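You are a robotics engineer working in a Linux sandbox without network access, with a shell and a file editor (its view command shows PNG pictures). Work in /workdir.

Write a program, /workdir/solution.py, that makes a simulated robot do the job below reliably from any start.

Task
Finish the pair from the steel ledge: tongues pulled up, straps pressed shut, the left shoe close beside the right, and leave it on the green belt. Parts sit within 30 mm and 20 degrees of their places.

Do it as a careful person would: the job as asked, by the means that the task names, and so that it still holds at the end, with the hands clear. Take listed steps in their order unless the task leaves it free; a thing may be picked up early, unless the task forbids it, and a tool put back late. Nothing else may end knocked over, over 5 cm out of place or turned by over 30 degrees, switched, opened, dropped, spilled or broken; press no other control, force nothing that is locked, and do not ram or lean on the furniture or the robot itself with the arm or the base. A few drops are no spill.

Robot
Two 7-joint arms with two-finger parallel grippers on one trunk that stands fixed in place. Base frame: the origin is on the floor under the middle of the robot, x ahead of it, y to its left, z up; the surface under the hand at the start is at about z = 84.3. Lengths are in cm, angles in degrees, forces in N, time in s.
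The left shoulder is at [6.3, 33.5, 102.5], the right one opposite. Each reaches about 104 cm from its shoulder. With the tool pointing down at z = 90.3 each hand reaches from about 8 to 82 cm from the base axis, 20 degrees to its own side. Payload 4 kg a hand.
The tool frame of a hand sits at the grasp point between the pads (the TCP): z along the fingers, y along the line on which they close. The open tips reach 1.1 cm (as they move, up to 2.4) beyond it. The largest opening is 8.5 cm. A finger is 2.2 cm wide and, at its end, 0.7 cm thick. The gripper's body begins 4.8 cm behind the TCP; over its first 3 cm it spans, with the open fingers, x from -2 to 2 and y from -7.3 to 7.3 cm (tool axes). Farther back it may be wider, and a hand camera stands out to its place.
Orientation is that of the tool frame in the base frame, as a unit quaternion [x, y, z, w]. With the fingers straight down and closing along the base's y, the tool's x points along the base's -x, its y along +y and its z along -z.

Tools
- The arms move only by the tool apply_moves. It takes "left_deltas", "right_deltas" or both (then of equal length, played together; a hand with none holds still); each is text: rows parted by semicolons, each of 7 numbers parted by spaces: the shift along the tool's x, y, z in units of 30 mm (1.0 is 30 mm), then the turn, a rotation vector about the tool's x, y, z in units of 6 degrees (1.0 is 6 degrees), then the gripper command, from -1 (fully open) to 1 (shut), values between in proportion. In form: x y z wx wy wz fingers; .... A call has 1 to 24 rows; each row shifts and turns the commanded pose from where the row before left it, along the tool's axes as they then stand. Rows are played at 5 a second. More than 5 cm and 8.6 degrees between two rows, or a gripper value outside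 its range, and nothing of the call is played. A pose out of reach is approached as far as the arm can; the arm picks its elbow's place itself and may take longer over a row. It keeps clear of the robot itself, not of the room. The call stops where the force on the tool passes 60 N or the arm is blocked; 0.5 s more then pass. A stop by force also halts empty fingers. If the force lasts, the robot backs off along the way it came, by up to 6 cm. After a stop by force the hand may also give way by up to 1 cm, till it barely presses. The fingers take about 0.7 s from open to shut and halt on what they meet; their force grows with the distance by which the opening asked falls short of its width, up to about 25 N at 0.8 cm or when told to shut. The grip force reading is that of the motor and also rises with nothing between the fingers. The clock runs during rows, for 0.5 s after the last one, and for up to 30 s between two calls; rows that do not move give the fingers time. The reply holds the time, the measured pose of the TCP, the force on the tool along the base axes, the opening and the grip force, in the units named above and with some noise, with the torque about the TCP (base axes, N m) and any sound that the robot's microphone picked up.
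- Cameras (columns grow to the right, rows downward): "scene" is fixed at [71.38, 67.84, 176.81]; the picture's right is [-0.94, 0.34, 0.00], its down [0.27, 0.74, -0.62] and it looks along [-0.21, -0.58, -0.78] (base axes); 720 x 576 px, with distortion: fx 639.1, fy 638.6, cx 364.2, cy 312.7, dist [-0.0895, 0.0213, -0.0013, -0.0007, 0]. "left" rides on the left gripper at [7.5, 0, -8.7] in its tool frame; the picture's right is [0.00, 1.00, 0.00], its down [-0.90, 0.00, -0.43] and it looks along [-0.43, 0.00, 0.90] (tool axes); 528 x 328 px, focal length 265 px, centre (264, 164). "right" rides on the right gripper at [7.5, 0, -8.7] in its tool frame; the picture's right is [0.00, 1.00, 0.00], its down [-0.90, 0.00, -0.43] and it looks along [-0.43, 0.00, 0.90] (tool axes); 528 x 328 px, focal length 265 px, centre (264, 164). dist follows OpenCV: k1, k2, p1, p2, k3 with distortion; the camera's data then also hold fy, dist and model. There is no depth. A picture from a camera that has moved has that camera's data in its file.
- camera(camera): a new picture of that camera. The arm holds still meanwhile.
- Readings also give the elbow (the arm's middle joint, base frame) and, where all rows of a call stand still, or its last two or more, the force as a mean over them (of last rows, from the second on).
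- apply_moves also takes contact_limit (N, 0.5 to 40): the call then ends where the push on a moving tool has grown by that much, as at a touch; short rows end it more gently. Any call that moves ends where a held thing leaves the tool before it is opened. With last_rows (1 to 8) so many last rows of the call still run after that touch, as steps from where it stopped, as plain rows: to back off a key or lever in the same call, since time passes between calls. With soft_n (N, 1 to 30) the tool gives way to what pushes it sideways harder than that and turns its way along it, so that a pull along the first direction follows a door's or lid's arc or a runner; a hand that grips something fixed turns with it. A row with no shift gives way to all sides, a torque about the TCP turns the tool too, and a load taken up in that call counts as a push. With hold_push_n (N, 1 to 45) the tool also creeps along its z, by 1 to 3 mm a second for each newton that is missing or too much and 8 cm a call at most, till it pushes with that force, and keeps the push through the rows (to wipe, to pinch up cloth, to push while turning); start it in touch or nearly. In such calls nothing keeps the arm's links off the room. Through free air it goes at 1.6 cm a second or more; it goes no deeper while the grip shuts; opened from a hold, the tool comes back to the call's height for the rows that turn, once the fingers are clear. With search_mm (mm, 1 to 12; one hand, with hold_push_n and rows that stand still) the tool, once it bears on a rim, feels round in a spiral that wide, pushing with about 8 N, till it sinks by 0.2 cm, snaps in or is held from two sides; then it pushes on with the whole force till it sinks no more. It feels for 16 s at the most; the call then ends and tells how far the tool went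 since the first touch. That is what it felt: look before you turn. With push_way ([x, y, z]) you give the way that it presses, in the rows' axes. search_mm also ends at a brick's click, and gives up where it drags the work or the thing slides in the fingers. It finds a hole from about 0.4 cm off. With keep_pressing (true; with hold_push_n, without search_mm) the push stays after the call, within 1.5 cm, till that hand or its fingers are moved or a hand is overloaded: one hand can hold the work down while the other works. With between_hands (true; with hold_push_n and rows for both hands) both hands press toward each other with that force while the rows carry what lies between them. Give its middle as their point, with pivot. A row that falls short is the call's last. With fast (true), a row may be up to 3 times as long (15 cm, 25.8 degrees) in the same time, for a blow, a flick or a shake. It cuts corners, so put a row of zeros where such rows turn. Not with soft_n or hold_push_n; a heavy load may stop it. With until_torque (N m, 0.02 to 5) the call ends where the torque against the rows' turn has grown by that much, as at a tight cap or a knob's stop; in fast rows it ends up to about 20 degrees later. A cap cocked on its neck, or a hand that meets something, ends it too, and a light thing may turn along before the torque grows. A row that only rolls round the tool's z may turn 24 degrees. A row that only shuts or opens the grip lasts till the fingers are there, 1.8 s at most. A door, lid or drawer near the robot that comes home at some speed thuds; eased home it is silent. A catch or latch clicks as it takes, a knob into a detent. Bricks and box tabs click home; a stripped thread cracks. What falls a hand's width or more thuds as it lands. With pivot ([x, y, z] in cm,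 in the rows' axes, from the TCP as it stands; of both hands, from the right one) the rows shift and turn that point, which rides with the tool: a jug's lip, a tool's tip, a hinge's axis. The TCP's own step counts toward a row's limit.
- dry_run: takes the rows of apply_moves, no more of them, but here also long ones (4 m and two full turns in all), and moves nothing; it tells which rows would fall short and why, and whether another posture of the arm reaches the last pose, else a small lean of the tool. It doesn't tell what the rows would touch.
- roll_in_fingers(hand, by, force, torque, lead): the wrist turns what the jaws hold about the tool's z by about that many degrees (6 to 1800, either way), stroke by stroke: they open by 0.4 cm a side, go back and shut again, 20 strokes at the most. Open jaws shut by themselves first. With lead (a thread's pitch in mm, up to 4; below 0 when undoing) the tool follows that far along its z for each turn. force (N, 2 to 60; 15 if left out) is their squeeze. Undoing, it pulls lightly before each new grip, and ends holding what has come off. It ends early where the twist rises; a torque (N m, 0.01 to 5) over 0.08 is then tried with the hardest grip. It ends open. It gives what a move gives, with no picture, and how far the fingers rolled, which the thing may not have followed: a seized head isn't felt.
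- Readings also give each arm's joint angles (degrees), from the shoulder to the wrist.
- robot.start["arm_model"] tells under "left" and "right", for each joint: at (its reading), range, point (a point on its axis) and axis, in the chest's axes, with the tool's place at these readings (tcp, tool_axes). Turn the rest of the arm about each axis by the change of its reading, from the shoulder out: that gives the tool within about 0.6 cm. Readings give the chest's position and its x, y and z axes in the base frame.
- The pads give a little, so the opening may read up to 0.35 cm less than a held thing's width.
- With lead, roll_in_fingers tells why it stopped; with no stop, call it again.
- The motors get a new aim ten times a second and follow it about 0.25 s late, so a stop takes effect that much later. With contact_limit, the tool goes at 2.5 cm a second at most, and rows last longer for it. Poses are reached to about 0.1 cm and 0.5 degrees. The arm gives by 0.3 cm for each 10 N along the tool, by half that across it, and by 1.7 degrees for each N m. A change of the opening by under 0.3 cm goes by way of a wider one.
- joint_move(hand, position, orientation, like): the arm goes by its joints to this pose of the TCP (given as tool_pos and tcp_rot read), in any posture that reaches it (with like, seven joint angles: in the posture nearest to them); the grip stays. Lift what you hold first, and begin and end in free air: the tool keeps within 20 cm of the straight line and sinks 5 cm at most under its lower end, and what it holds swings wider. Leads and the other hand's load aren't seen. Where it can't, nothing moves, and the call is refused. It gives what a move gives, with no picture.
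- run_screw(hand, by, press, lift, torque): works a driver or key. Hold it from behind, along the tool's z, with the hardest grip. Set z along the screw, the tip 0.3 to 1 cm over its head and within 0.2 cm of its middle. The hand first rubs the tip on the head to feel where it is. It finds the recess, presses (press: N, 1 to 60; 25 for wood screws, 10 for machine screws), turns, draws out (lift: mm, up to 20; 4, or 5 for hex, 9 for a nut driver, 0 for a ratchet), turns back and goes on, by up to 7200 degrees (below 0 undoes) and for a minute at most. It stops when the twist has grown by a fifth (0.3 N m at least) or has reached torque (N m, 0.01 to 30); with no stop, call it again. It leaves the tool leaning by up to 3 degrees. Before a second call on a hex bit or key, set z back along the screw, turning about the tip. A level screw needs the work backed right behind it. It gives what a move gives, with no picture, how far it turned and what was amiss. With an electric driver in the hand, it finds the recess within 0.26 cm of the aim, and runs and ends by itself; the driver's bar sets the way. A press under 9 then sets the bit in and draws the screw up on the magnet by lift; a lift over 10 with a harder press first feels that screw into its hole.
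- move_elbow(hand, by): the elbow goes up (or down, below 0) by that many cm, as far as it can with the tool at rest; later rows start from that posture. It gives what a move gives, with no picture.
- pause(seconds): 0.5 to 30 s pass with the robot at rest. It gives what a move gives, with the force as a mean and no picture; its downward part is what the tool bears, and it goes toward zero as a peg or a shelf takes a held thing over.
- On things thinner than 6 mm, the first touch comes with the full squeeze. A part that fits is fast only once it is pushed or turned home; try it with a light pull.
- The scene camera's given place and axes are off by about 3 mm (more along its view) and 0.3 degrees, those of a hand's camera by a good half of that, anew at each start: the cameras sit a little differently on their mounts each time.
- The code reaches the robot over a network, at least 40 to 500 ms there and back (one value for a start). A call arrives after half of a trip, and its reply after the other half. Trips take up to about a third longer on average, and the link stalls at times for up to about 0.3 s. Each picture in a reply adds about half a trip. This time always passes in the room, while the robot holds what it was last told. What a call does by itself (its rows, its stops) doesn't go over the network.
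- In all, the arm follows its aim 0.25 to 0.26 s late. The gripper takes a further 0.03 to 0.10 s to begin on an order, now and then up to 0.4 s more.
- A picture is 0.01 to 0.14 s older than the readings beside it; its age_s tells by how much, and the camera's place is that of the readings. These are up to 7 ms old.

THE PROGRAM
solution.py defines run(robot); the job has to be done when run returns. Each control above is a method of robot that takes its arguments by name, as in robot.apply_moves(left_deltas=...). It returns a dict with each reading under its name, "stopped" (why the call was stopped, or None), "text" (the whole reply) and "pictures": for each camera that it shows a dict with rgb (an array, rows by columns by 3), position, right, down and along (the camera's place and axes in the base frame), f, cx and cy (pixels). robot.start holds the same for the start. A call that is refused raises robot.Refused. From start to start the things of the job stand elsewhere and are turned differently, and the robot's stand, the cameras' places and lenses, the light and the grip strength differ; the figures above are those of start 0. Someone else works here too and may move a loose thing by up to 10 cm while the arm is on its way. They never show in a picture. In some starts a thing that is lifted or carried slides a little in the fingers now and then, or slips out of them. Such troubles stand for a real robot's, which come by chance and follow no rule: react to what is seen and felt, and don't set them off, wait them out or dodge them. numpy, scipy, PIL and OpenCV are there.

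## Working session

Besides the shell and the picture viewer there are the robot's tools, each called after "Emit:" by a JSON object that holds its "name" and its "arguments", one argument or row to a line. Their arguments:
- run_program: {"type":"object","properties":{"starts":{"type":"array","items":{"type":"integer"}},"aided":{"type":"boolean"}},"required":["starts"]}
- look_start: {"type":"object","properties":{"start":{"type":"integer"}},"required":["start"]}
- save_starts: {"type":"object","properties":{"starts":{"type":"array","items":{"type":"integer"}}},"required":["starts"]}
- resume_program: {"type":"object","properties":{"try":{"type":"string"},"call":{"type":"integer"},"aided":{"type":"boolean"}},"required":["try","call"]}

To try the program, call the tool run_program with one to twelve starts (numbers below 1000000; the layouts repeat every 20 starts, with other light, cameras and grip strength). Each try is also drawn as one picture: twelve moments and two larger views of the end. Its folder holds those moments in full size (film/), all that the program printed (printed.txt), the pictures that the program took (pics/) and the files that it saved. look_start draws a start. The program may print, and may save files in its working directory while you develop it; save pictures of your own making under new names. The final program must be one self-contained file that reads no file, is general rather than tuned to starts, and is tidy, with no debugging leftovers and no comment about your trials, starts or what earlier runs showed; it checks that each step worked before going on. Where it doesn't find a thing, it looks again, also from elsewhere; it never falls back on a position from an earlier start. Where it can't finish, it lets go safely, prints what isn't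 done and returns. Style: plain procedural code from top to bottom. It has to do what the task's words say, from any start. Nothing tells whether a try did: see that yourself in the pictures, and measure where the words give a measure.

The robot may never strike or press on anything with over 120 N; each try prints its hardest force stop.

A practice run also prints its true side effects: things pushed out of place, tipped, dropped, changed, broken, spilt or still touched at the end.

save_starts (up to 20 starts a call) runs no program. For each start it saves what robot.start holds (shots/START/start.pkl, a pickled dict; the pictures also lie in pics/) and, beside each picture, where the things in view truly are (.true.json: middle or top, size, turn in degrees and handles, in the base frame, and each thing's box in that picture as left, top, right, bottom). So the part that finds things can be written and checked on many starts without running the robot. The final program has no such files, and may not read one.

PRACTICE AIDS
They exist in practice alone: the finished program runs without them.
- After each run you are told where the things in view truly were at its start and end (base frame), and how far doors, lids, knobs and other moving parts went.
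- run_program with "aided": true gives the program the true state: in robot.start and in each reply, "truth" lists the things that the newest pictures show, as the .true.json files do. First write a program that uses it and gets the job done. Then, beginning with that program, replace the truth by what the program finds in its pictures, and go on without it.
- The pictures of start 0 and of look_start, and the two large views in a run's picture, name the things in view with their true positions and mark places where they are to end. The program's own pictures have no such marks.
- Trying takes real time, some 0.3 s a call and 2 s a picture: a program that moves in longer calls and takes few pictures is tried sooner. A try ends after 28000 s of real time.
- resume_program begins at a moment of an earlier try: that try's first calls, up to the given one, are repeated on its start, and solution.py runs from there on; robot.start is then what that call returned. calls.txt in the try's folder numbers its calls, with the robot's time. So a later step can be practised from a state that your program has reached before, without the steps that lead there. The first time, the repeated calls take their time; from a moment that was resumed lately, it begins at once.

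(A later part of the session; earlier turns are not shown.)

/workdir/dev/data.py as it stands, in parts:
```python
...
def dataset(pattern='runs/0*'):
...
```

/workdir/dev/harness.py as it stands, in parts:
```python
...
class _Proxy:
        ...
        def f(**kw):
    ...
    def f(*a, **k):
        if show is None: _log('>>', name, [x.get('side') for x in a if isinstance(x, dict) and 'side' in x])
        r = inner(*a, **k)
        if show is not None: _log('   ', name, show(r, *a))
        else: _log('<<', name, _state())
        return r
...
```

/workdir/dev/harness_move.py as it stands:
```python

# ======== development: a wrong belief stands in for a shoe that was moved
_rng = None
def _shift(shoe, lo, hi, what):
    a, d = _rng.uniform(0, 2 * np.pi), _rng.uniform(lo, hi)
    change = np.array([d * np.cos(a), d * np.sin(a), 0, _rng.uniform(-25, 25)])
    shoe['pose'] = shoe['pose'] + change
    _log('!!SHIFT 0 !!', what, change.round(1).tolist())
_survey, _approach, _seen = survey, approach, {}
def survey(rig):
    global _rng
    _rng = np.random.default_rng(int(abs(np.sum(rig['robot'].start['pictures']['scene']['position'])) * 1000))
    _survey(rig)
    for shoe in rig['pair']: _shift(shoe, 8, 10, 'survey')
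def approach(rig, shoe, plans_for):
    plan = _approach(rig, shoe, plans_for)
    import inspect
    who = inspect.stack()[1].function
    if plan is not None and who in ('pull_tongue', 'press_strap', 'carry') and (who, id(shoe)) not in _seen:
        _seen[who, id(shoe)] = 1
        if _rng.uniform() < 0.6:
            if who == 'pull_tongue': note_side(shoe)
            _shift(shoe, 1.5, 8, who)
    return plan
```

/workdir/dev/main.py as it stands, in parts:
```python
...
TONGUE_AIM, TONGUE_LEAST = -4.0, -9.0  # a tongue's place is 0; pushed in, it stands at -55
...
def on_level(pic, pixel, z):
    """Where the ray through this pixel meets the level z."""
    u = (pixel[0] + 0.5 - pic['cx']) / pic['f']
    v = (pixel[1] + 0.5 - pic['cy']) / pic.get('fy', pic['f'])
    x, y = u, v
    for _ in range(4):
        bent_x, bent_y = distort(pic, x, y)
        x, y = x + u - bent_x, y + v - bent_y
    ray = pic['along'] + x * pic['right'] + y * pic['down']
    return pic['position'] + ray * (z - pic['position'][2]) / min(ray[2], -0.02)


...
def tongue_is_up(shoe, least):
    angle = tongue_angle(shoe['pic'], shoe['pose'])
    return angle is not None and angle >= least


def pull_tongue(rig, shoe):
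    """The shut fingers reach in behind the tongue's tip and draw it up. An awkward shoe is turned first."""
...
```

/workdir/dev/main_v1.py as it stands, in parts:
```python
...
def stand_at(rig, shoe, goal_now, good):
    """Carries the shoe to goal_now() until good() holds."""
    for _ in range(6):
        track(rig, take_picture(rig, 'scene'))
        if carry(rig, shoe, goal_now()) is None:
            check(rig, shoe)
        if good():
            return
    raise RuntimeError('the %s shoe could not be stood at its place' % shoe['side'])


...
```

```bash
cd /workdir && python3 dev/rep.py 013 | cut -c1-900; grep -n "true" runs/013_start2/log.txt | awk -F'|' '{print $1}' | awk '{k=$8; if (k!=p) print; p=k}' | cut -c1-120
```

```text
===== runs/013_start2 Not done: tongues up (a tongue would not come up).
s95/85/78/75 s96 s97/74 !!!!SHIFTSHIFT 0  !!!!SHIFTSHIFT 0  
 pull_tongue None: {right 25 0 15} s80 {right 25 0 17} s91 s73 Lo0 Ro61 !!!!SHIFTSHIFT 0  Lo0 Ro2 T-44 c12 s90 T-57 {right 25 0 18} s86 s77 Lo0 Ro59 T-58 s74 T-1 =>-55.0 0.5 
 pull_tongue None: {right 25 0 18} s95 {left 20 1 10} s92 s92 Lo69 Ro0 !!!!SHIFTSHIFT 0  Lo0 Ro38 TNone s88 T-58 {left 20 1 13} s94 s92 Lo65 Ro0 T-58 s92 T10 =>12.0 0.5 
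 press_strap left: {left 20 0 20} s90 s92 !!!!SHIFTSHIFT 0  c62 s84 Ls0 Lo66 {left 20 0 20} s89 s92 s91 Ls22 Lo0 =>[1.4, 0.2, -3.2] [2.7, 10.8, 19.7] 
 press_strap right: {right 20 0 17} s87 s84 !!!!SHIFTSHIFT 0  c88 s83 Rs0 Ro68 {right 20 0 20} s74 s86 s90 Rs22 Ro0 =>[1.4, 0.2, -3.2] [5.4, -4.0, -2.6] s80/78/75 {right 20 0 20 10} 
 carry right: {right 20 0 20 10} s91 s84 c120 s82 s83/78/75 
 carry left: {left 20 0 17 10} s93 s92 !!!!SHIFTSHIFT 0  c134 s83 s88/83/81/76 
 carry left: {left 20 0 20 10} s90 s89 c152 s90/71 
 check left: {left 25 0 20} s80/76 s75/60 T-22 s66/58 Ls23 Lo0 
 check right: {left 25 0 18} s98/90 s91/77 T-1 s88/73 Rs18 Ro0 
 pull_tongue left: {left 25 0 20} s83/78 s88/79 Lo0 Ro0 T-19 s89/78 T-19 {left 25 0 20} s95/82 s88/83 Lo0 Ro0 T-20 s91/76 T-18 {left 25 0 20} s93/84 s89/72 Lo0 Ro0 T-19 s81/71 T-20 {left 25 0 20} s83/79 s82/70 Lo0 Ro0 T-18 s84/69 T-21 {left 25 0 20} s75/73 s88/65 Lo0 Ro0 T-20 s79/64 T-19 {left 25 0 20} s71/66 s85/81 Lo0 Ro0 T-18 s89/76 T-19 {left 25 0 20} s86/84 s66/59 Lo0 Ro0 T-21 s83/66 T-21 cpu 22.59
===== runs/013_start3 The pair is finished and stands on the belt.
s93/92/90/88 s87 s96/91 !!!!SHIFTSHIFT 0  !!!!SHIFTSHIFT 0  
 pull_tongue None: {right 25 0 20} s89/67 {right 25 0 20} s90 s91 Lo1 Ro64 !!!!SHIFTSHIFT 0  Lo0 Ro0 TNone c11 s77 T-56 {right 25 0 20} s86/64 s88 Lo1 Ro61 T-58 s88 T-7 {right 25 0 20} s95 s90 Lo1 Ro60 T-9 s84 T9 =>-55.0 12.0 
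 pull_tongue None: {right 25 0 18} s94/59 s87 Lo89 Ro2 !!!!SHIFTSHIFT 0  Lo0 Ro0 TNone c46 s98 T-55 {right 25 0 18} s94/56 s88 Lo78 Ro2 T-58 s91 T8 =>9.4 12.0 
 press_strap left: {left 20 0 17} s92 s91 s94 Ls24 Lo0 =>[0.2, 0.7, -2.0] [2.3, 10.7, 19.5] 
 press_strap right: {left 20 0 18} s96 s83 !!!!SHIFTSHIFT 0  s75 Rs0 Ro55 {left 20 0 18} s95 s73 s90 Rs39 Ro0 =>[0.2, 0.7, -2.0] [2.8, -4.0, 1.2] s93/88/81/78 {right 20 0 17 10} 
 carry right: {right 20 0 17 10} s94 s81 c115 s88 s93/89/87/83 
 carry left: {left 20 0 17 10} s94 s89 c133 s89/70 
 check left: {left 25 0 18} s93/85 s89/78 T7 s96/74 Ls29 Lo0 
 check right: {left 25 0 18} s95/93 s90/85 T10 s97/81 Rs34 Ro0 cpu 15.67
===== runs/013_start5 The pair is finished and stands on the belt.
s95/94/60 s- s98/84 !!!!SHIFTSHIFT 0  !!!!SHIFTSHIFT 0  
 pull_tongue None: {None} {left 25 0 20} 
 carry None: {left 10 1 20 10} s82 {left 20 0 18 10} s90 s85 c15 s84 {left 25 0 20} s95 s85 Lo0 Ro50 !!!!SHIFTSHIFT 0  Lo0 Ro3 TNone s84 T-58 {left 25 0 20} s95 s82 Lo0 Ro50 T-58 s84 T10 =>-55.0 12.0 
 pull_tongue None: {left 20 1 8} s92 {left 20 1 5} s92/90 s85 Lo69 Ro0 T-58 s85 T-3 =>-3.4 12.0 
 press_strap left: {left 20 0 15} s94/87 s88 !!!!SHIFTSHIFT 0  c66 s71 Ls0 Lo62 {left 20 0 15} s96/90 s89 s94 Ls21 Lo0 =>[1.2, 0.7, -3.6] [2.7, 10.4, 19.4] 
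 press_strap right: {left 20 0 20} s87 s85 s91 Rs28 Ro0 =>[1.1, 0.8, -3.6] [1.0, -2.0, 1.9] s95/91/60 {left 20 0 20 10} 
 carry right: {left 20 0 20 10} s94 s91 s89 s95/86/60 
 carry left: {left 20 0 15 10} s91 s92 !!!!SHIFTSHIFT 0  c123 s92 s90/85/60 
 carry left: {left 20 0 15 10} s93 s92 c141 s89/76 
 check left: {left 25 0 20} s95/85 s88/79 T-3 s97/74 Ls20 Lo0 
 check right: {left 25 0 18} s95/91 s90/85 T11 s97/80 Rs26 Ro0 cpu 15.88
===== runs/013_start28 The pair is finished and stands on the belt.
s95/90 s- s- !!!!SHIFTSHIFT 0  !!!!SHIFTSHIFT 0  
 pull_tongue None: {right 25 0 20} s98 {right 25 0 20} s95/65 s86 Lo0 Ro59 !!!!SHIFTSHIFT 0  Lo0 Ro24 TNone s82 T-31 {right 25 0 20} s95/63 s86 Lo0 Ro59 T-58 s85 T6 =>-55.0 5.1 
 pull_tongue None: {left 25 0 16} s98 s89 Lo54 Ro0 !!!!SHIFTSHIFT 0  Lo0 Ro0 T-23 c36 s78 T-57 {left 25 0 19} s98 s92 Lo60 Ro0 T-58 s92 T11 =>12.0 5.1 
 press_strap left: {left 20 0 19} s89 s89 !!!!SHIFTSHIFT 0  c59 s95 Ls31 Lo0 =>[-1.5, 0.5, 11.2] [2.5, 10.8, 19.7] 
 press_strap right: {left 20 0 18} s94/68 s84 !!!!SHIFTSHIFT 0  c71 s95 Rs0 Ro45 {left 20 0 18} s94/69 s84 s94 Rs28 Ro0 =>[-1.5, 0.5, 11.2] [0.6, -1.7, 3.3] s82/77 {left 20 0 18 10} 
 carry right: {left 20 0 18 10} s94/67 s87 c102 s89 s91/80 
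 carry left: {left 20 0 17 10} s96 s92 !!!!SHIFTSHIFT 0  c115 s92 s91/77 
 carry left: {left 20 0 17 10} s92 s92 c133 s89/84 
 check left: {left 25 0 20} s96/85 s85/83 T11 s87/76 Ls31 Lo0 
 check right: {left 25 0 18} s94/92 s83/82 T5 s97/84 Rs26 Ro0 cpu 14.32
10:      true L [44.6, 24.6, 89.7] -108.0 t0 T-55.0 S[7.6, 28.8, 32.0] 
105:      true L [44.9, 24.5, 90.0] -109.0 t4 T6.7 S[7.6, 28.6, 31.6] 
107:      true L [44.6, 24.6, 89.7] -108.0 t0 T12.0 S[7.5, 28.5, 31.6] 
128:      true L [44.6, 24.5, 89.7] -108.0 t1 T-23.0 S[-2.9, 27.8, 31.4] 
130:      true L [44.6, 24.5, 89.7] -108.0 t0 T-23.0 S[7.1, 27.5, 31.3] 
281:      true L [52.6, 17.2, 91.3] -101.0 t1 T-23.0 S[1.9, -0.6, -3.0] 
289:      true L [66.6, 5.1, 89.0] -90.0 t0 T-23.0 S[1.4, 0.2, -3.2] 
343:      true L [67.1, 5.2, 89.5] -90.0 t6 T-23.0 S[1.4, 0.3, -3.3] 
345:      true L [66.6, 5.2, 89.0] -90.0 t0 T-23.0 S[1.4, 0.3, -3.3] 
365:      true L [67.2, 5.2, 89.6] -90.0 t7 T-22.9 S[1.4, 0.3, -3.3] 
367:      true L [66.6, 5.2, 89.0] -90.0 t0 T-22.5 S[1.4, 0.3, -3.3] 
387:      true L [67.4, 5.2, 89.8] -90.0 t9 T-22.4 S[1.4, 0.3, -3.3] 
389:      true L [66.6, 5.2, 89.0] -90.0 t0 T-22.2 S[1.4, 0.3, -3.3] 
409:      true L [67.3, 5.2, 89.7] -90.0 t9 T-22.2 S[1.4, 0.3, -3.3] 
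411:      true L [66.6, 5.2, 89.0] -90.0 t0 T-22.2 S[1.4, 0.3, -3.3] 
431:      true L [67.4, 5.2, 89.8] -90.0 t9 T-22.1 S[1.4, 0.3, -3.3] 
433:      true L [66.6, 5.2, 89.0] -90.0 t0 T-22.1 S[1.4, 0.3, -3.3] 
453:      true L [67.4, 5.2, 89.8] -91.0 t10 T-22.1 S[1.4, 0.3, -3.3] 
455:      true L [66.6, 5.2, 89.0] -91.0 t0 T-22.0 S[1.4, 0.3, -3.3] 
475:      true L [67.4, 5.2, 89.8] -90.0 t9 T-22.0 S[1.4, 0.3, -3.3] 
477:      true L [66.6, 5.2, 89.0] -90.0 t0 T-21.8 S[1.4, 0.3, -3.3] 
```

```bash
cd /workdir && cat dev/ev2.py | head -50; cat > dev/ev3.py <<'EOF'
import sys, json, numpy as np
sys.path.insert(0,'dev')
exec(open('dev/main.py').read())
from data import dataset
def load(f):
    j=json.load(open(f[:-4]+'.json')); return j
D=[d for p in ('runs/01*',) for d in dataset(p) if d['stage']=='press_strap' and d['cam']!='scene']
print(len(D), load(D[0]['file']))
EOF
python3 dev/ev3.py
```

```text
import sys, pickle; sys.path.insert(0,'dev')
from vis import load
from data import dataset
import json,glob,os
exec(open('dev/main.py').read())
LEAST_SCORE=0.25
def belt(run):
    s=int(run.split('start')[1])%20
    return [t for t in json.load(open(f'shots/{s}/pics/000_scene.true.json'))['things']+json.load(open(f'shots/{s}/pics/000_left.true.json'))['things']+json.load(open(f'shots/{s}/pics/000_right.true.json'))['things'] if t['name']=='green belt'][0]['top']
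def one(e):
    pic=prepared(load(e['file'])); b=belt(e['run']); S=shoes_in(pic,b[0]-25); rows=[]; used=set()
    for k,t in e['truth'].items():
        p=np.array(t['pose']); vis=in_view(pic,collar_outline(pic,p)[0]).mean()
        px,sc=project(pic,placed(p,[[0,-5,8]]))
        m=[i for i,s in enumerate(S) if near(s['pose'],p,3,15)]
        r=dict(file=e['file'],cam=e['cam'],stage=e['stage'],k=k,vis=vis,px=px[0],scale=sc[0],t=t,score=0)
        if m:
            s=S[m[0]]; used.add(m[0]); q=s['pose']; side={'L':'left','R':'right'}[k]
            r.update(score=s['score'],body=body_agrees(s['pic'],q),err=Rot.from_euler('z',-p[3],degrees=True).apply((q-p)[:3]),dyaw=wrap(q[3]-p[3]),T=tongue_angle(s['pic'],q),pose=q,campos=s['pic']['position'],
                     lab=[label_strength(s['pic'],q,sd,sp) for sd,sp in ((side,LABEL_SHUT),(side,LABEL_OPEN),('left' if k=='R' else 'right',LABEL_OPEN))])
        rows.append(r)
    for i,s in enumerate(S):
        if i not in used:
            fin=abs(s['pose'][0]-(b[0]-4.5))<5 and abs(wrap(s['pose'][3]+95))<15 and abs(s['pose'][1]-b[1])>40
            rows.append(dict(file=e['file'],cam=e['cam'],k='F' if fin else 'X',score=s['score'],pose=s['pose']))
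    return rows
def starts():
    out=[]
    for d in sorted(glob.glob('shots/*'))+sorted(glob.glob('runs/0[1-9]*')):
        s=int(d.split('start')[1] if 'start' in d else d.split('/')[1])%20
        th={t['name']:t for c in ('scene','left','right') for t in json.load(open(f'shots/{s}/pics/000_{c}.true.json'))['things']}
        tr={k[0].upper():{'pose':[*th[k+' shoe of junior size']['centre'][:2],85.0,th[k+' shoe of junior size']['yaw']],'T':None,'S':[None]*3} for k in ('left','right')}
        for c in ('scene','left','right'): out.append({'file':d+'/pics/000_%s.png'%c,'cam':c,'truth':tr,'stage':'start','run':'start%d'%s})
    return out
if __name__=='__main__':
    from multiprocessing import Pool
    R=sum(Pool(2).map(one,dataset(sys.argv[1] if len(sys.argv)>1 else 'runs/0*')+starts()),[]); pickle.dump(R,open('/tmp/E.pkl','wb'))
    P=lambda v:np.percentile(v,[0,1,5,50,95,100]).round(2) if len(v) else None
    T=[r for r in R if r['k'] in 'LR']
    for name,sel in (('near',lambda r:r['cam']!='scene' and r['scale']>11.5 and abs(r['px'][0]-264)<80),('far',lambda r:r['cam']!='scene' and r['scale']<=11.5 and abs(r['px'][0]-264)<80),('side',lambda r:r['cam']!='scene' and abs(r['px'][0]-264)>=80),('scene',lambda r:r['cam']=='scene')):
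        G=[r for r in T if r['vis']==1 and sel(r)]; H=[r for r in G if r['score']>0.5]
        print(name,len(G),len(H),'score',P([r['score'] for r in G]),'body',P([r['body'] for r in H]))
        E=np.array([[*r['err'][:2],r['dyaw']] for r in H]); print('   err mean',E.mean(0).round(2),'std',E.std(0).round(2),'max',np.abs(E).max(0).round(2))
    print('false',[(r['file'][5:],round(float(r['score']),2),r['pose'].round().tolist()) for r in sorted((r for r in R if r['k']=='X'),key=lambda r:-r['score'])[:6]])
    G=[r for r in T if r['vis']==1 and r['score']>0.5 and r['cam']!='scene' and r['scale']>11.5 and abs(r['px'][0]-264)<30 and r['t']['T'] is not None and r['stage'] in ('pull_tongue','check')]
    for lo,hi in ((-60,-50),(-50,-20),(-20,-5),(-5,3),(3,15)):
        print('tongue',lo,hi,[ (len(v),P(v)) for v in [[(r['T'] if r['T'] is not None else -99)-r['t']['T'] for r in G if lo<=r['t']['T']<hi]]])
166 {'position': [31.03, 23.28, 121.55], 'right': [0.9353, -0.354, 0.001], 'down': [-0.3524, -0.9307, 0.0986], 'along': [-0.034, -0.0925, -0.9952], 'f': 265.1, 'cx': 264.0, 'cy': 164.0, 'age_s': 0.027}
```

```bash
cd /workdir && python3 dev/ev2.py 'runs/01*' ; python3 - <<'EOF'
import pickle,numpy as np
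R=pickle.load(open('/tmp/E.pkl','rb'))
G=[r for r in R if r['k'] in 'LR' and r['vis']==1 and r['score']>0.5 and r['cam']!='scene' and r['scale']>11.5 and abs(r['px'][0]-264)<30 and r['t']['T'] is not None and r['stage'] in ('press_strap','carry')]
import json
for r in G:
    j=json.load(open(r['file'][:-4]+'.json')); yaw=np.radians(r['pose'][3]); toe=np.array([-np.sin(yaw),np.cos(yaw),0])
    r['view']=int(round((np.degrees(np.arcsin(np.dot(j['along'],toe)))+25.5)/5)*5)
for v in sorted({r['view'] for r in G}):
    e=np.array([(r['T'] if r['T'] is not None else -99)-r['t']['T'] for r in G if r['view']==v and r['t']['T']>-15])
    d=[(r['T'],r['t']['T']) for r in G if r['view']==v and r['t']['T']<=-15]
    print(v,len(e),np.percentile(e,[0,5,50,95,100]).round(1) if len(e) else None,d)
EOF
```

```text
near 473 473 score [0.66 0.72 0.78 0.89 0.97 0.98] body [0.6  0.65 0.69 0.8  1.   1.  ]
   err mean [-0.03 -0.   -0.08] std [0.12 0.13 0.38] max [0.33 0.36 1.23]
far 288 288 score [0.67 0.72 0.78 0.93 0.97 0.99] body [0.7  0.73 0.82 1.   1.   1.  ]
   err mean [-0.02 -0.01  0.06] std [0.13 0.14 0.38] max [0.44 0.47 1.3 ]
side 301 295 score [0.   0.42 0.64 0.84 0.96 0.98] body [0.58 0.6  0.67 0.84 1.   1.  ]
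   err mean [-0.05 -0.01  0.  ] std [0.19 0.15 0.55] max [1.1  0.81 3.64]
scene 200 197 score [0.   0.   0.71 0.89 0.97 0.98] body [0.76 0.88 0.92 1.   1.   1.  ]
   err mean [-0.   -0.05  0.05] std [0.54 0.5  1.15] max [1.51 1.5  6.84]
false [('013_start3/pics/145_scene.png', 0.44, [29.0, 30.0, 85.0, 92.0]), ('/3/pics/000_scene.png', 0.44, [29.0, 30.0, 85.0, 92.0]), ('013_start3/pics/000_scene.png', 0.44, [29.0, 30.0, 85.0, 92.0]), ('013_start3/pics/125_scene.png', 0.43, [29.0, 30.0, 85.0, 92.0]), ('012_start61/pics/004_right.png', 0.42, [70.0, -62.0, 84.0, -86.0]), ('010_start27/pics/000_scene.png', 0.39, [22.0, 54.0, 85.0, -4.0])]
tongue -60 -50 [(54, array([-3., -3., -3., -3., -2., -2.]))]
tongue -50 -20 [(15, array([0.8 , 0.83, 0.94, 3.  , 4.29, 4.5 ]))]
tongue -20 -5 [(13, array([-3.6 , -3.36, -2.4 ,  1.2 ,  2.76,  3.6 ]))]
tongue -5 3 [(17, array([-1.5 , -1.5 , -1.5 ,  0.4 ,  1.32,  1.8 ]))]
tongue 3 15 [(86, array([-3.  , -3.  , -2.48, -1.  ,  0.45,  1.  ]))]
-10 1 [-4.4 -4.4 -4.4 -4.4 -4.4] []
0 1 [-0.5 -0.5 -0.5 -0.5 -0.5] []
5 1 [-1.4 -1.4 -1.4 -1.4 -1.4] []
10 11 [-3.  -2.8 -0.6  2.2  2.3] [(-56.0, -55.0), (-56.0, -55.0), (-56.0, -55.0), (-55.0, -55.0)]
20 147 [-5.  -3.  -1.   0.9  2.4] [(-58.0, -55.0), (-18.0, -23.0), (-16.0, -23.0), (-16.0, -23.0), (-19.0, -23.0), (-58.0, -55.0), (-58.0, -55.0)]
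25 4 [-2.  -1.8 -0.2  2.   2.3] [(-58.0, -55.0), (-58.0, -55.0), (-58.0, -55.0)]
```

```bash
cd /workdir && python3 - <<'EOF'
s=open('dev/main.py').read()
old='''    for _ in range(4):
        plan = approach(rig, shoe, plans)
        if plan is None:
            break
'''
new='''    for _ in range(6):
        plan = approach(rig, shoe, plans)
        if plan is not None and not tongue_is_up(shoe, TONGUE_LEAST):  # a shut strap pins the tongue as it stands
            pull_tongue(rig, shoe)
            plan = approach(rig, shoe, plans)
        if plan is None:
            break
'''
assert old in s
s=s.replace(old,new)
open('dev/main.py','w').write(s)
EOF
awk 'length>120' dev/main.py
cat dev/main.py dev/harness.py dev/harness_move.py > solution.py
python3 - <<'EOF'
import json,glob
seen=set()
for f in glob.glob('/workdir/shots/*/pics/*.true.json'):
    T=[t for t in json.load(open(f))['things'] if 'finished' in t['name'] and 'junior' in t['name']]
    if len(T)>1: print(f[15:],[(t['name'][:14],t['centre'],t['yaw']) for t in T])
EOF
```

```text
(no output)
```

Emit:
{"name": "run_program", "arguments": {
  "starts": [2,0,4,12],
  "aided": true
}}

```text
start 2: the program ran to its end; ended at 310 s after 190 calls; force stops 0; side effects: none; picture: runs/014_start2/film.png
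truly, at the start (base frame, cm): green belt top [75.0, -10.0, 84.3], turned -90.0 degrees; left shoe of junior size middle [44.6, 24.6, 89.7], turned -108.0 degrees; right shoe of junior size middle [41.0, -10.8, 89.7], turned 49.0 degrees; left shoe strap root middle [44.7, 24.2, 93.2], turned to 7.6 degrees (shut 0.0, open 33.0); left shoe strap middle middle [45.8, 26.7, 93.5], turned to 28.8 degrees (shut 0.0, open 54.0); left shoe tongue middle [42.7, 25.1, 92.2], turned to -55.0 degrees (shut 0.0, open -55.0); right shoe strap root middle [40.7, -10.9, 93.1], turned to 2.7 degrees (shut 0.0, open 28.0); right shoe tongue middle [42.5, -12.2, 92.2], turned to -55.0 degrees (shut 0.0, open -55.0); left shoe strap middle [46.4, 29.2, 93.2], turned to 32.0 degrees (shut 0.0, open 57.0); right shoe strap middle middle [42.5, -8.9, 92.9], turned to 11.0 degrees (shut 0.0, open 36.0); paper wad middle [46.1, 24.1, 88.5], turned -108.0 degrees; right shoe strap middle [44.3, -7.8, 91.5], turned to 20.0 degrees (shut 0.0, open 45.0); paper wad middle [39.7, -9.9, 88.5], turned 50.0 degrees; finished right shoe strap middle [69.2, 40.5, 89.9], turned to 0.1 degrees (shut 0.0, open 47.0); finished right shoe strap middle middle [70.2, 41.6, 91.8], turned to -0.0 degrees (shut 0.0, open 45.0); finished right shoe tongue middle [68.2, 44.2, 92.8], turned to -0.0 degrees (shut 0.0, open -55.0)
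truly, at the end (base frame, cm): green belt top [75.0, -10.0, 84.3], turned -90.0 degrees; left shoe of junior size middle [66.9, 5.2, 89.0], turned -89.0 degrees; right shoe of junior size middle [66.9, -5.0, 89.0], turned -90.0 degrees; finished right shoe tongue middle [68.2, 44.2, 92.8], turned to -0.0 degrees (shut 0.0, open -55.0)
truly, parts that move: left shoe strap root turns from 0 (shut) to 33 (open) degrees: 7.6 at the start, -0.7 to 7.8 on the way, -0.4 at the end; left shoe strap middle turns from 0 (shut) to 54 (open) degrees: 28.8 at the start, 0.2 to 28.8 on the way, 0.9 at the end; left shoe tongue turns from 0 (shut) to -55 (open) degrees: -55 at the start, -55 to 12 on the way, 12 at the end; right shoe strap root turns from 0 (shut) to 28 (open) degrees: 2.7 at the start, -0.1 to 3 on the way, 0.7 at the end; right shoe tongue turns from 0 (shut) to -55 (open) degrees: -55 at the start, -55 to 12 on the way, 12 at the end; left shoe strap turns from 0 (shut) to 57 (open) degrees: 32 at the start, -2.8 to 32 on the way, -1.3 at the end; right shoe strap middle turns from 0 (shut) to 36 (open) degrees: 11 at the start, -1.9 to 11 on the way, -1.9 at the end; right shoe strap turns from 0 (shut) to 45 (open) degrees: 20 at the start, -1.8 to 20 on the way, 3.2 at the end
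The pair is finished and stands on the belt.

start 0: the program ran to its end; ended at 252 s after 133 calls; force stops 0; side effects: none; picture: runs/014_start0/film.png
truly, at the start (base frame, cm): green belt top [70.0, -5.0, 84.3], turned -90.0 degrees; left shoe of junior size middle [37.0, 26.0, 89.7], turned 38.0 degrees; right shoe of junior size middle [33.7, -6.6, 89.7], turned 156.0 degrees; left shoe strap middle [33.0, 23.2, 93.2], turned to 32.0 degrees (shut 0.0, open 57.0); right shoe strap root middle [33.9, -6.9, 93.1], turned to 2.7 degrees (shut 0.0, open 28.0); left shoe strap middle middle [34.8, 24.9, 93.5], turned to 28.8 degrees (shut 0.0, open 54.0); left shoe strap root middle [37.0, 26.4, 93.2], turned to 7.6 degrees (shut 0.0, open 33.0); left shoe tongue middle [38.3, 24.5, 92.2], turned to -55.0 degrees (shut 0.0, open -55.0); right shoe tongue middle [34.6, -4.8, 92.2], turned to -55.0 degrees (shut 0.0, open -55.0); right shoe strap middle middle [31.5, -5.7, 92.9], turned to 11.0 degrees (shut 0.0, open 36.0); paper wad middle [33.2, -8.1, 88.5], turned 157.0 degrees; right shoe strap middle [29.9, -4.3, 91.5], turned to 20.0 degrees (shut 0.0, open 45.0); paper wad middle [35.9, 27.3, 88.5], turned 38.0 degrees
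truly, at the end (base frame, cm): green belt top [70.0, -5.0, 84.3], turned -90.0 degrees; left shoe of junior size middle [67.3, 5.6, 89.0], turned -80.0 degrees; right shoe of junior size middle [68.2, -4.9, 89.0], turned -83.0 degrees; finished right shoe tongue middle [63.2, 49.2, 92.8], turned to -0.0 degrees (shut 0.0, open -55.0); finished right shoe strap root middle [65.7, 49.2, 92.4], turned to 0.0 degrees (shut 0.0, open 32.0); finished right shoe strap middle middle [65.2, 46.6, 91.8], turned to -0.0 degrees (shut 0.0, open 45.0); finished right shoe strap middle [64.2, 45.5, 89.9], turned to 0.1 degrees (shut 0.0, open 47.0); finished right shoe of junior size middle [65.5, 48.9, 89.0], turned -95.0 degrees
truly, parts that move: left shoe strap turns from 0 (shut) to 57 (open) degrees: 32 at the start, -3.7 to 32 on the way, -3.7 at the end; right shoe strap root turns from 0 (shut) to 28 (open) degrees: 2.7 at the start, 1.8 to 2.8 on the way, 2 at the end; left shoe strap middle turns from 0 (shut) to 54 (open) degrees: 28.8 at the start, 0.2 to 28.8 on the way, 1.2 at the end; left shoe strap root turns from 0 (shut) to 33 (open) degrees: 7.6 at the start, 0.7 to 7.7 on the way, 0.7 at the end; left shoe tongue turns from 0 (shut) to -55 (open) degrees: -55 at the start, -55 to 3.1 on the way, 3.1 at the end; right shoe tongue turns from 0 (shut) to -55 (open) degrees: -55 at the start, -55 to 12 on the way, 12 at the end; right shoe strap middle turns from 0 (shut) to 36 (open) degrees: 11 at the start, -2.8 to 11 on the way, -2.8 at the end; right shoe strap turns from 0 (shut) to 45 (open) degrees: 20 at the start, -0.1 to 20 on the way, 1 at the end
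The pair is finished and stands on the belt.

start 4: the program ran to its end; ended at 267 s after 152 calls; force stops 0; side effects: none; picture: runs/014_start4/film.png
truly, at the start (base frame, cm): green belt top [65.0, -10.0, 84.3], turned -90.0 degrees; left shoe of junior size middle [36.6, 10.3, 89.7], turned 147.0 degrees; right shoe of junior size middle [30.1, -14.8, 89.7], turned -59.0 degrees; left shoe strap middle [40.6, 7.4, 93.2], turned to 32.0 degrees (shut 0.0, open 57.0); left shoe strap middle middle [38.4, 8.6, 93.5], turned to 28.8 degrees (shut 0.0, open 54.0); left shoe strap root middle [36.2, 10.2, 93.2], turned to 7.6 degrees (shut 0.0, open 33.0); left shoe tongue middle [37.6, 12.0, 92.2], turned to -55.0 degrees (shut 0.0, open -55.0); right shoe strap middle [31.9, -18.9, 91.5], turned to 20.0 degrees (shut 0.0, open 45.0); right shoe strap middle middle [31.4, -16.8, 92.9], turned to 11.0 degrees (shut 0.0, open 36.0); paper wad middle [35.8, 8.9, 88.5], turned 147.0 degrees; right shoe strap root middle [30.1, -14.5, 93.1], turned to 2.7 degrees (shut 0.0, open 28.0); finished right shoe strap middle [59.2, 40.5, 89.9], turned to 0.1 degrees (shut 0.0, open 47.0); finished right shoe strap middle middle [60.2, 41.6, 91.8], turned to -0.0 degrees (shut 0.0, open 45.0); finished right shoe tongue middle [58.2, 44.2, 92.8], turned to -0.0 degrees (shut 0.0, open -55.0); finished right shoe strap root middle [60.7, 44.2, 92.4], turned to 0.0 degrees (shut 0.0, open 32.0)
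truly, at the end (base frame, cm): green belt top [65.0, -10.0, 84.3], turned -90.0 degrees; left shoe of junior size middle [62.6, 4.7, 89.0], turned -91.0 degrees; right shoe of junior size middle [62.5, -5.2, 89.0], turned -90.0 degrees; finished right shoe tongue middle [58.2, 44.2, 92.8], turned to -0.0 degrees (shut 0.0, open -55.0); finished left shoe tongue middle [60.1, 55.0, 92.8], turned to -0.0 degrees (shut 0.0, open -55.0); finished right shoe strap root middle [60.7, 44.2, 92.4], turned to 0.0 degrees (shut 0.0, open 32.0); finished left shoe strap root middle [62.5, 54.6, 92.4], turned to 0.0 degrees (shut 0.0, open 32.0); finished right shoe strap middle middle [60.2, 41.6, 91.8], turned to -0.0 degrees (shut 0.0, open 45.0); finished left shoe strap middle middle [62.5, 57.2, 91.8], turned to -0.0 degrees (shut 0.0, open 45.0); finished right shoe strap middle [59.2, 40.5, 89.9], turned to 0.1 degrees (shut 0.0, open 47.0); finished right shoe of junior size middle [60.5, 43.9, 89.0], turned -95.0 degrees; finished left shoe of junior size middle [62.4, 54.8, 89.0], turned -94.0 degrees
truly, parts that move: left shoe strap turns from 0 (shut) to 57 (open) degrees: 32 at the start, -3 to 32 on the way, -3 at the end; left shoe strap middle turns from 0 (shut) to 54 (open) degrees: 28.8 at the start, -2.6 to 28.8 on the way, -0.5 at the end; left shoe strap root turns from 0 (shut) to 33 (open) degrees: 7.6 at the start, 2 to 7.9 on the way, 2 at the end; left shoe tongue turns from 0 (shut) to -55 (open) degrees: -55 at the start, -55 to 3.4 on the way, 3.3 at the end; right shoe strap turns from 0 (shut) to 45 (open) degrees: 20 at the start, -0.9 to 20 on the way, -0.4 at the end; right shoe strap middle turns from 0 (shut) to 36 (open) degrees: 11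 at the start, -4 to 11 on the way, -3.9 at the end; right shoe strap root turns from 0 (shut) to 28 (open) degrees: 2.7 at the start, 1.2 to 3.9 on the way, 3.8 at the end; finished right shoe strap turns from 0 (shut) to 47 (open) degrees: 0.1 at the start, 0.1 to 0.1 on the way, 0.1 at the end
The pair is finished and stands on the belt.

start 12: the program ran to its end; ended at 244 s after 155 calls; force stops 0; side effects: none; picture: runs/014_start12/film.png
truly, at the start (base frame, cm): green belt top [75.0, 0.0, 84.3], turned -90.0 degrees; left shoe of junior size middle [40.3, 35.3, 89.7], turned -13.0 degrees; right shoe of junior size middle [44.0, 6.8, 89.7], turned -61.0 degrees; left shoe strap middle middle [38.0, 36.3, 93.5], turned to 28.8 degrees (shut 0.0, open 54.0); left shoe strap middle [35.5, 36.6, 93.2], turned to 32.0 degrees (shut 0.0, open 57.0); left shoe strap root middle [40.6, 35.5, 93.2], turned to 7.6 degrees (shut 0.0, open 33.0); left shoe tongue middle [39.9, 33.4, 92.2], turned to -55.0 degrees (shut 0.0, open -55.0); right shoe strap middle [45.7, 2.6, 91.5], turned to 20.0 degrees (shut 0.0, open 45.0); right shoe strap middle middle [45.3, 4.7, 92.9], turned to 11.0 degrees (shut 0.0, open 36.0); right shoe tongue middle [42.3, 5.9, 92.2], turned to -55.0 degrees (shut 0.0, open -55.0); right shoe strap root middle [44.1, 7.1, 93.1], turned to 2.7 degrees (shut 0.0, open 28.0); paper wad middle [40.5, 36.9, 88.5], turned -13.0 degrees; paper wad middle [45.4, 7.7, 88.5], turned -60.0 degrees
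truly, at the end (base frame, cm): green belt top [75.0, 0.0, 84.3], turned -90.0 degrees; left shoe of junior size middle [65.9, 5.2, 89.0], turned -89.0 degrees; right shoe of junior size middle [66.4, -5.0, 89.0], turned -89.0 degrees; finished right shoe tongue middle [68.2, 54.2, 92.8], turned to -0.0 degrees (shut 0.0, open -55.0)
truly, parts that move: left shoe strap middle turns from 0 (shut) to 54 (open) degrees: 28.8 at the start, -3.4 to 28.8 on the way, -1.5 at the end; left shoe strap turns from 0 (shut) to 57 (open) degrees: 32 at the start, -3.8 to 32 on the way, -3.7 at the end; left shoe strap root turns from 0 (shut) to 33 (open) degrees: 7.6 at the start, -0.2 to 7.8 on the way, 3.6 at the end; left shoe tongue turns from 0 (shut) to -55 (open) degrees: -55 at the start, -55 to 6.5 on the way, 6.5 at the end; right shoe strap turns from 0 (shut) to 45 (open) degrees: 20 at the start, -1.7 to 20 on the way, 2.9 at the end; right shoe strap middle turns from 0 (shut) to 36 (open) degrees: 11 at the start, -2.7 to 11 on the way, -2.7 at the end; right shoe tongue turns from 0 (shut) to -55 (open) degrees: -55 at the start, -55 to 9.4 on the way, 9.1 at the end; right shoe strap root turns from 0 (shut) to 28 (open) degrees: 2.7 at the start, 0.1 to 2.9 on the way, 1.3 at the end
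The pair is finished and stands on the belt.
```

```bash
cd /workdir && python3 dev/rep.py 014 | sed 's/!!!!SHIFTSHIFT 0 /SHIFT/g' | cut -c1-500; awk '/>> carry \[.right/,/>> check/' runs/014_start0/log.txt | cut -c1-220 | head -80
```

```text
===== runs/014_start0 The pair is finished and stands on the belt.
s98/93 s- s96/95/82 SHIFT SHIFT 
 pull_tongue None: {right 25 0 20} s92 {left 25 0 15} s97 s92 Lo0 Ro57 SHIFT Lo0 Ro48 TNone s94 T-58 {left 25 0 18} s97 s91 Lo0 Ro60 T-58 s88 T11 =>-55.0 12.0 
 pull_tongue None: {left 25 0 20} s83 {left 25 0 20} s95 s85 Lo60 Ro4 SHIFT Lo1 Ro0 TNone c39 s98 T-58 {left 25 0 20} s95 s85 Lo65 Ro4 T-58 s85 T3 =>3.1 12.0 
 press_strap left: {left 20 0 20} s91 s85 T3 s95 Ls18 Lo0 =>[0.8, 1.2, -3.7] [2.5, 10.8, 19.7] 
 press_strap right: {left 20 0 18} s92 s92 T11 s89 Rs24 Ro0 =>[0.8, 1.2, -3.7] [2.0, -2.8, 1.0] s97/92 {left 20 0 18 10} 
 carry right: {left 20 0 18 10} s96 s88 SHIFT c94 s83 s94/75 
 carry left: {left 20 0 20 10} s90 s89 c113 s89/79 
 check left: {left 25 0 20} s97/86 s86/80 T2 s91/76 Ls16 Lo0 
 check right: {left 25 0 18} s92/92 s90/85 T10 s94/88 Rs30 Ro0 cpu 7.801
===== runs/014_start2 The pair is finished and stands on the belt.
s95/85/78/75 s96 s97/74 SHIFT SHIFT 
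 pull_tongue None: {right 25 0 15} s79 {right 25 0 17} s92 s76 Lo0 Ro61 SHIFT Lo0 Ro2 T-45 c12 s91 T-57 {right 25 0 18} s92 s73 Lo0 Ro63 T-58 s68 T-7 {right 25 0 18} s95 s68 Lo0 Ro67 T-6 s70 T10 =>-55.0 12.0 
 pull_tongue None: {right 25 0 18} s95 {left 20 1 10} s92 s92 Lo62 Ro0 SHIFT Lo0 Ro39 TNone s72 T-58 {left 20 1 13} s92 s91 Lo67 Ro0 T-58 s92 T11 =>12.0 12.0 
 press_strap left: {left 20 0 20} s91 s92 SHIFT TNone 
 pull_tongue left: {left 20 1 13} s97 {left 20 1 13} s87 s89 Lo66 Ro0 T9 =>12.0 12.0 {left 20 0 20} s87 s92 s87 Ls30 Lo0 =>[-0.4, 0.9, -1.3] [2.4, 10.6, 19.6] 
 press_strap right: {right 20 0 17} s89 s83 SHIFT T-51 
 pull_tongue right: {right 25 0 20} s79 {right 25 0 18} s93 s82 Lo0 Ro61 T10 =>12.0 12.0 {right 20 0 20} s87 s78 s90 Rs42 Ro0 =>[-0.4, 0.9, -1.3] [0.7, -1.9, 3.2] s82/80/75 {right 20 0 20 10} 
 carry right: {right 20 0 20 10} s88 s81 c138 s86 s80/76/74 
 carry left: {left 20 0 17 10} s89 s88 SHIFT c152 s84 s80/76/74/69 
 carry left: {left 20 0 20 10} s92 s88 c170 s87/78 
 check left: {left 25 0 20} s92/82 s87/70 T10 s65 Ls34 Lo0 
 check right: {left 25 0 18} s95/89 s86/78 T9 s88/79 Rs35 Ro0 cpu 12.01
===== runs/014_start4 The pair is finished and stands on the belt.
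s97/93/83 s- s81 SHIFT SHIFT 
 pull_tongue None: {left 20 1 15} s98 {None} {right 25 0 9} {right 20 1 12} {right 25 0 10} {left 25 0 18} 
 carry None: {left 10 1 17 10} s86 s84 c16 s87 {left 25 0 18} s97 s79 Lo0 Ro49 SHIFT Lo0 Ro20 TNone c28 s95 T-22 {left 25 0 18} s94 s79 Lo0 Ro55 T-58 s80 T12 =>-55.0 12.0 
 pull_tongue None: {left 25 0 20} s92 {left 25 0 20} s96 s89 Lo59 Ro0 T-58 s89 T3 =>3.4 12.0 
 press_strap left: {left 20 0 20} s93 s89 SHIFT TNone 
 pull_tongue left: {left 25 0 20} s99 {left 25 0 20} s97 s89 Lo53 Ro0 T3 =>3.4 12.0 {left 20 0 20} s90 s89 s91 Ls19 Lo1 =>[2.0, -0.5, -2.9] [2.8, 10.5, 19.4] 
 press_strap right: {left 20 0 18} s82 s75 T11 s95 Rs21 Ro0 =>[2.0, -0.5, -2.9] [3.8, -3.9, -0.3] s84/82/81 {left 20 0 18 10} 
 carry right: {left 20 0 18 10} s84 s74 c113 s91 s88/86/80 
 carry left: {left 20 0 20 10} s94/58 s89 c132 s89/79 
 check left: {left 25 0 18} s97/81 s92/80 T3 s97/70 Ls17 Lo0 
 check right: {left 25 0 18} s92/91 s88/80 T11 s94/87 Rs21 Ro0 cpu 10.11
===== runs/014_start12 The pair is finished and stands on the belt.
s94/92/92 s96 s96/95 SHIFT SHIFT 
 pull_tongue None: {left 25 0 20} s98 {left 25 0 20} s96/63 s85 Lo0 Ro61 SHIFT Lo4 Ro75 TNone s97 T-58 {left 25 0 20} s97 s85 Lo0 Ro58 T-58 s88 T8 =>-55.0 9.1 
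 pull_tongue None: {left 25 0 20} s96 s89 Lo61 Ro0 SHIFT Lo5 Ro0 TNone c35 s95 T-58 {left 25 0 20} s97 s92 Lo68 Ro0 T-58 s89 T6 =>6.5 9.1 
 press_strap left: {left 20 0 20} s94 s95 T5 s91 Ls14 Lo7 {left 20 0 20} s93 s92 T6 s91 Ls16 Lo6 =>[3.6, -1.5, -3.8] [2.7, 10.6, 19.7] 
 press_strap right: {left 20 0 20} s93 s83 T8 s95 Rs34 Ro0 =>[3.6, -1.5, -3.8] [1.3, -2.7, 2.9] s91/91/89 {left 20 0 20 10} 
 carry right: {left 20 0 20 10} s93 s80 SHIFT c98 s83 s92/90/89 {left 20 0 20 10} 
 carry right: {left 20 0 20 10} s96 s83 c116 s92 s91/89/88 
 carry left: {left 20 0 20 10} s93 s95 c135 s92/84 
 check left: {left 25 0 20} s97/87 s89/84 T6 s97/73 Ls14 Lo0 
 check right: {left 25 0 18} s93/91 s89/85 T8 s98/83 Rs26 Ro0 cpu 10.79
>> carry ['right']
    choose ('left', 20.0, 0, 18, 10.0, None, [[34.0, -7.0, 85.0, 156.7], [49.8, -6.0, 84.3, 213.3], [65.5, -5.0, 84.3, 270.0]])
82 dry_run left every row is in reach
83 apply_moves left t170 [37.98, 2.33, 110.64] F[-0.7, 0.0, 0.0] w8.51 g0  
84 camera left 
    shoes_in [(0.96, [33.97, -6.98, 85.0, 156.17])]
85 apply_moves left t172 [37.7, 1.34, 101.68] F[-0.1, -1.1, -0.3] w8.51 g0  
86 dry_run left every row is in reach
87 camera left 
    shoes_in [(0.88, [33.95, -6.95, 85.0, 156.1])]
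!!SHIFT 0 !! carry [0.8, 2.6, 0.0, -7.3]
88 apply_moves left t174 [34.86, -3.62, 96.63] F[-0.5, -0.1, 0.3] w8.51 g0  
89 apply_moves left t178 [34.91, -3.52, 90.79] F[0.0, 0.4, 0.4] w8.51 g0  
90 apply_moves left t180 [34.93, -3.52, 90.93] F[3.2, 0.4, 3.1] w6.26 g24  
      true L [36.6, 26.6, 89.7] 38.0 t0 T3.1 S[0.8, 1.2, -3.7] | R [33.6, -6.7, 89.7] 157.0 t0 T12.0 S[2.0, -2.8, 1.0]
91 apply_moves left t183 [41.88, -4.5, 92.5] F[0.6, -0.2, -1.3] w6.26 g25  
      true L [36.6, 26.6, 89.7] 38.0 t0 T3.1 S[0.8, 1.2, -3.7] | R [42.4, -7.9, 91.3] -172.0 t1 T12.0 S[2.0, -2.8, 1.0]
92 apply_moves left t185 [52.18, -5.64, 92.5] F[0.6, 0.0, -1.5] w6.26 g24  
      true L [36.6, 26.6, 89.7] 38.0 t0 T3.1 S[0.8, 1.2, -3.7] | R [54.9, -7.7, 91.2] -128.0 t1 T12.0 S[2.0, -2.8, 1.0]
93 apply_moves left t187 [64.78, -5.36, 92.48] F[-0.9, -0.6, -0.8] w6.26 g24  
      true L [36.6, 26.6, 89.7] 38.0 t0 T3.1 S[0.8, 1.2, -3.7] | R [68.2, -4.9, 91.2] -83.0 t1 T12.0 S[2.0, -2.8, 1.0]
94 apply_moves left t190 [64.77, -5.4, 90.21] F[1.4, 0.0, -0.7] w6.26 g24  !! stopped in row 11 (left hand): the force on the tool changed by as much as was asked; the commanded pose now lies on the row's line, as far al
      true L [36.6, 26.6, 89.7] 38.0 t0 T3.1 S[0.8, 1.2, -3.7] | R [68.2, -4.9, 89.0] -83.0 t0 T12.0 S[2.0, -2.8, 1.0]
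95 apply_moves left t192 [64.77, -5.4, 90.21] F[0.3, 0.3, -0.5] w8.50 g0  
96 apply_moves left t194 [64.79, -5.37, 99.91] F[0.0, 0.2, 0.0] w8.50 g0  
97 apply_moves left t196 [56.18, -4.92, 100.98] F[-0.1, -0.2, -0.8] w8.50 g0  
98 camera left 
    shoes_in [(0.83, [68.23, -4.84, 84.3, -83.04])]
<< carry L [36.6, 26.6, 89.7] 38.0 t0 T3.1 S[0.8, 1.2, -3.7] | R [68.2, -4.9, 89.0] -83.0 t0 T12.0 S[2.0, -2.8, 1.0]
99 camera scene 
    shoes_in [(0.94, [36.35, 26.51, 85.0, 38.68]), (0.75, [68.08, -4.87, 84.3, -84.52])]
>> carry ['left']
    choose ('left', 20.0, 0, 20, 10.0, None, [[36.6, 26.5, 85.0, 38.0], [51.8, 15.8, 84.3, -22.5], [67.0, 5.1, 84.3, -83.0]])
100 apply_moves left t198 [56.27, -4.92, 108.09] F[0.7, 0.2, -0.1] w8.50 g0  
101 joint_move left t205 [39.93, 22.32, 111.72] F[0.4, 0.1, 0.9] w8.50 g0 [47, 8, 33, 85, -1, 91, -142] 
102 camera left 
    shoes_in [(0.9, [36.59, 26.52, 85.0, 38.09])]
103 apply_moves left t207 [42.21, 19.21, 101.71] F[-1.0, -0.1, 0.1] w8.50 g0  
104 dry_run left every row is in reach
105 camera left 
    shoes_in [(0.89, [36.58, 26.49, 85.0, 38.18])]
106 apply_moves left t209 [36.7, 25.75, 96.84] F[0.3, 0.2, 0.2] w8.50 g0  
107 apply_moves left t213 [36.74, 25.65, 90.6] F[0.6, -0.1, -0.1] w8.50 g0  
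108 apply_moves left t216 [36.77, 25.65, 90.65] F[0.9, 0.2, 2.9] w7.11 g24  
      true L [36.5, 26.5, 89.7] 38.0 t0 T3.1 S[1.1, 0.5, -3.4] | R [68.2, -4.9, 89.0] -83.0 t0 T12.0 S[2.0, -2.8, 1.0]
109 apply_moves left t218 [43.92, 20.45, 92.65] F[1.7, 0.1, -2.0] w6.98 g22  
      true L [44.1, 21.5, 91.4] 10.0 t3 T3.1 S[1.2, 0.2, -3.2] | R [68.2, -4.9, 89.0] -83.0 t0 T12.0 S[2.0, -2.8, 1.0]
110 apply_moves left t220 [53.66, 13.63, 92.64] F[0.5, 0.7, -1.4] w6.95 g20  
      true L [54.6, 14.3, 91.2] -29.0 t5 T3.1 S[1.2, 0.2, -3.2] | R [68.2, -4.9, 89.0] -83.0 t0 T12.0 S[2.0, -2.8, 1.0]
111 apply_moves left t222 [63.71, 7.13, 92.61] F[-0.8, 0.6, -1.9] w6.95 g20  
      true L [64.9, 7.1, 91.2] -70.0 t5 T3.1 S[1.2, 0.2, -3.2] | R [68.2, -4.9, 89.0] -83.0 t0 T12.0 S[2.0, -2.8, 1.0]
112 apply_moves left t224 [66.25, 5.48, 92.61] F[1.1, 0.1, -1.6] w6.95 g20  
      true L [67.3, 5.2, 91.2] -80.0 t5 T3.1 S[1.2, 0.2, -3.2] | R [68.2, -4.9, 89.0] -83.0 t0 T12.0 S[2.0, -2.8, 1.0]
113 apply_moves left t226 [66.3, 5.43, 90.69] F[-0.9, -0.2, -1.8] w6.95 g21  !! stopped in row 9 (left hand): the force on the tool changed by as much as was asked; the commanded pose now lies on the row's line, as far a
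      true L [67.4, 5.2, 89.3] -80.0 t5 T3.1 S[1.2, 0.2, -3.2] | R [68.2, -4.9, 89.0] -83.0 t0 T12.0 S[2.0, -2.8, 1.0]
114 apply_moves left t228 [66.3, 5.42, 90.69] F[-1.1, -0.1, 0.7] w8.53 g0  
      true L [67.3, 5.6, 89.0] -80.0 t0 T3.1 S[0.7, 1.2, -3.7] | R [68.2, -4.9, 89.0] -83.0 t0 T12.0 S[2.0, -2.8, 1.0]
115 apply_moves left t230 [66.23, 5.38, 100.0] F[-0.4, 1.0, 0.1] w8.53 g0  
116 apply_moves left t231 [57.88, 4.27, 100.99] F[0.5, 0.2, 0.4] w8.53 g0  
117 camera left 
    shoes_in [(0.89, [67.35, 5.54, 84.3, -79.72]), (0.79, [68.19, -4.88, 84.3, -82.86])]
<< carry L [67.3, 5.6, 89.0] -80.0 t0 T3.1 S[0.7, 1.2, -3.7] | R [68.2, -4.9, 89.0] -83.0 t0 T12.0 S[2.0, -2.8, 1.0]
>> check ['left']
```

```bash
cd /workdir && python3 - <<'EOF'
import glob,re,ast
rows=[]
for d in sorted(glob.glob('runs/01*'))+sorted(glob.glob('runs/009*')):
    st={}; pend=None
    for l in open(d+'/log.txt').read().split('\n'):
        if l.startswith('      true'):
            for part in l[11:].split(' | '):
                m=re.match(r'([LR]) .*S(\[.*\])',part); st[m[1]]=ast.literal_eval(m[2])
        elif l.startswith('    label_strength'):
            _,side,kind,v=l.split()
            if kind=='shut': pend=(side,float(v))
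            elif pend: rows.append((float(v)/max(pend[1],0.1),pend[1],float(v),side,st[side[0].upper()],d[5:])); pend=None
rows.sort(reverse=True)
print(len(rows))
for r in rows[:22]: print('%.2f'%r[0],*r[1:])
print(sorted(r[1] for r in rows if r[0]<1)[:10])
EOF
```

```text
143
683.00 0.1 68.3 right [3.0, 10.7, 19.6] 013_start2
659.00 0.0 65.9 left [7.1, 27.5, 31.3] 013_start2
622.00 0.0 62.2 left [7.4, 28.1, 31.2] 013_start5
273.00 0.2 54.6 right [2.2, 10.2, 19.4] 013_start3
148.67 0.3 44.6 right [2.7, 10.7, 19.6] 013_start28
38.37 1.9 72.9 right [3.9, 8.8, 17.2] 012_start41
0.50 14.5 7.2 left [3.6, -1.5, -3.7] 014_start12
0.40 16.4 6.5 left [3.6, -1.5, -3.8] 014_start12
0.19 18.2 3.4 left [6.3, -4.0, -3.9] 012_start37
0.18 44.1 8.0 right [1.2, -2.3, 1.9] 011_start39
0.16 22.5 3.5 left [3.4, -1.6, -3.3] 011_start37
0.15 54.8 8.2 right [-1.5, 0.7, 7.8] 012_start41
0.15 66.3 9.9 right [-1.3, 0.2, 9.0] 011_start41
0.11 40.0 4.6 left [1.0, -0.6, -1.3] 010_start26
0.11 43.0 4.7 right [2.0, -3.6, 3.2] 010_start33
0.10 40.1 4.0 left [0.2, 0.4, -1.6] 012_start41
0.10 35.3 3.4 right [1.7, -3.4, 4.5] 011_start37
0.10 34.5 3.3 right [0.8, -2.0, 2.5] 012_start37
0.09 49.2 4.5 left [-1.2, 1.4, -0.7] 011_start41
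0.08 58.9 4.5 right [-0.7, -0.4, 5.8] 010_start30
0.07 42.5 2.9 left [1.6, -0.1, -3.0] 010_start30
0.06 18.8 1.2 left [2.0, -0.5, -2.9] 014_start4
[14.1, 14.5, 14.5, 15.3, 15.5, 16.2, 16.4, 17.0, 17.0, 17.4]
```

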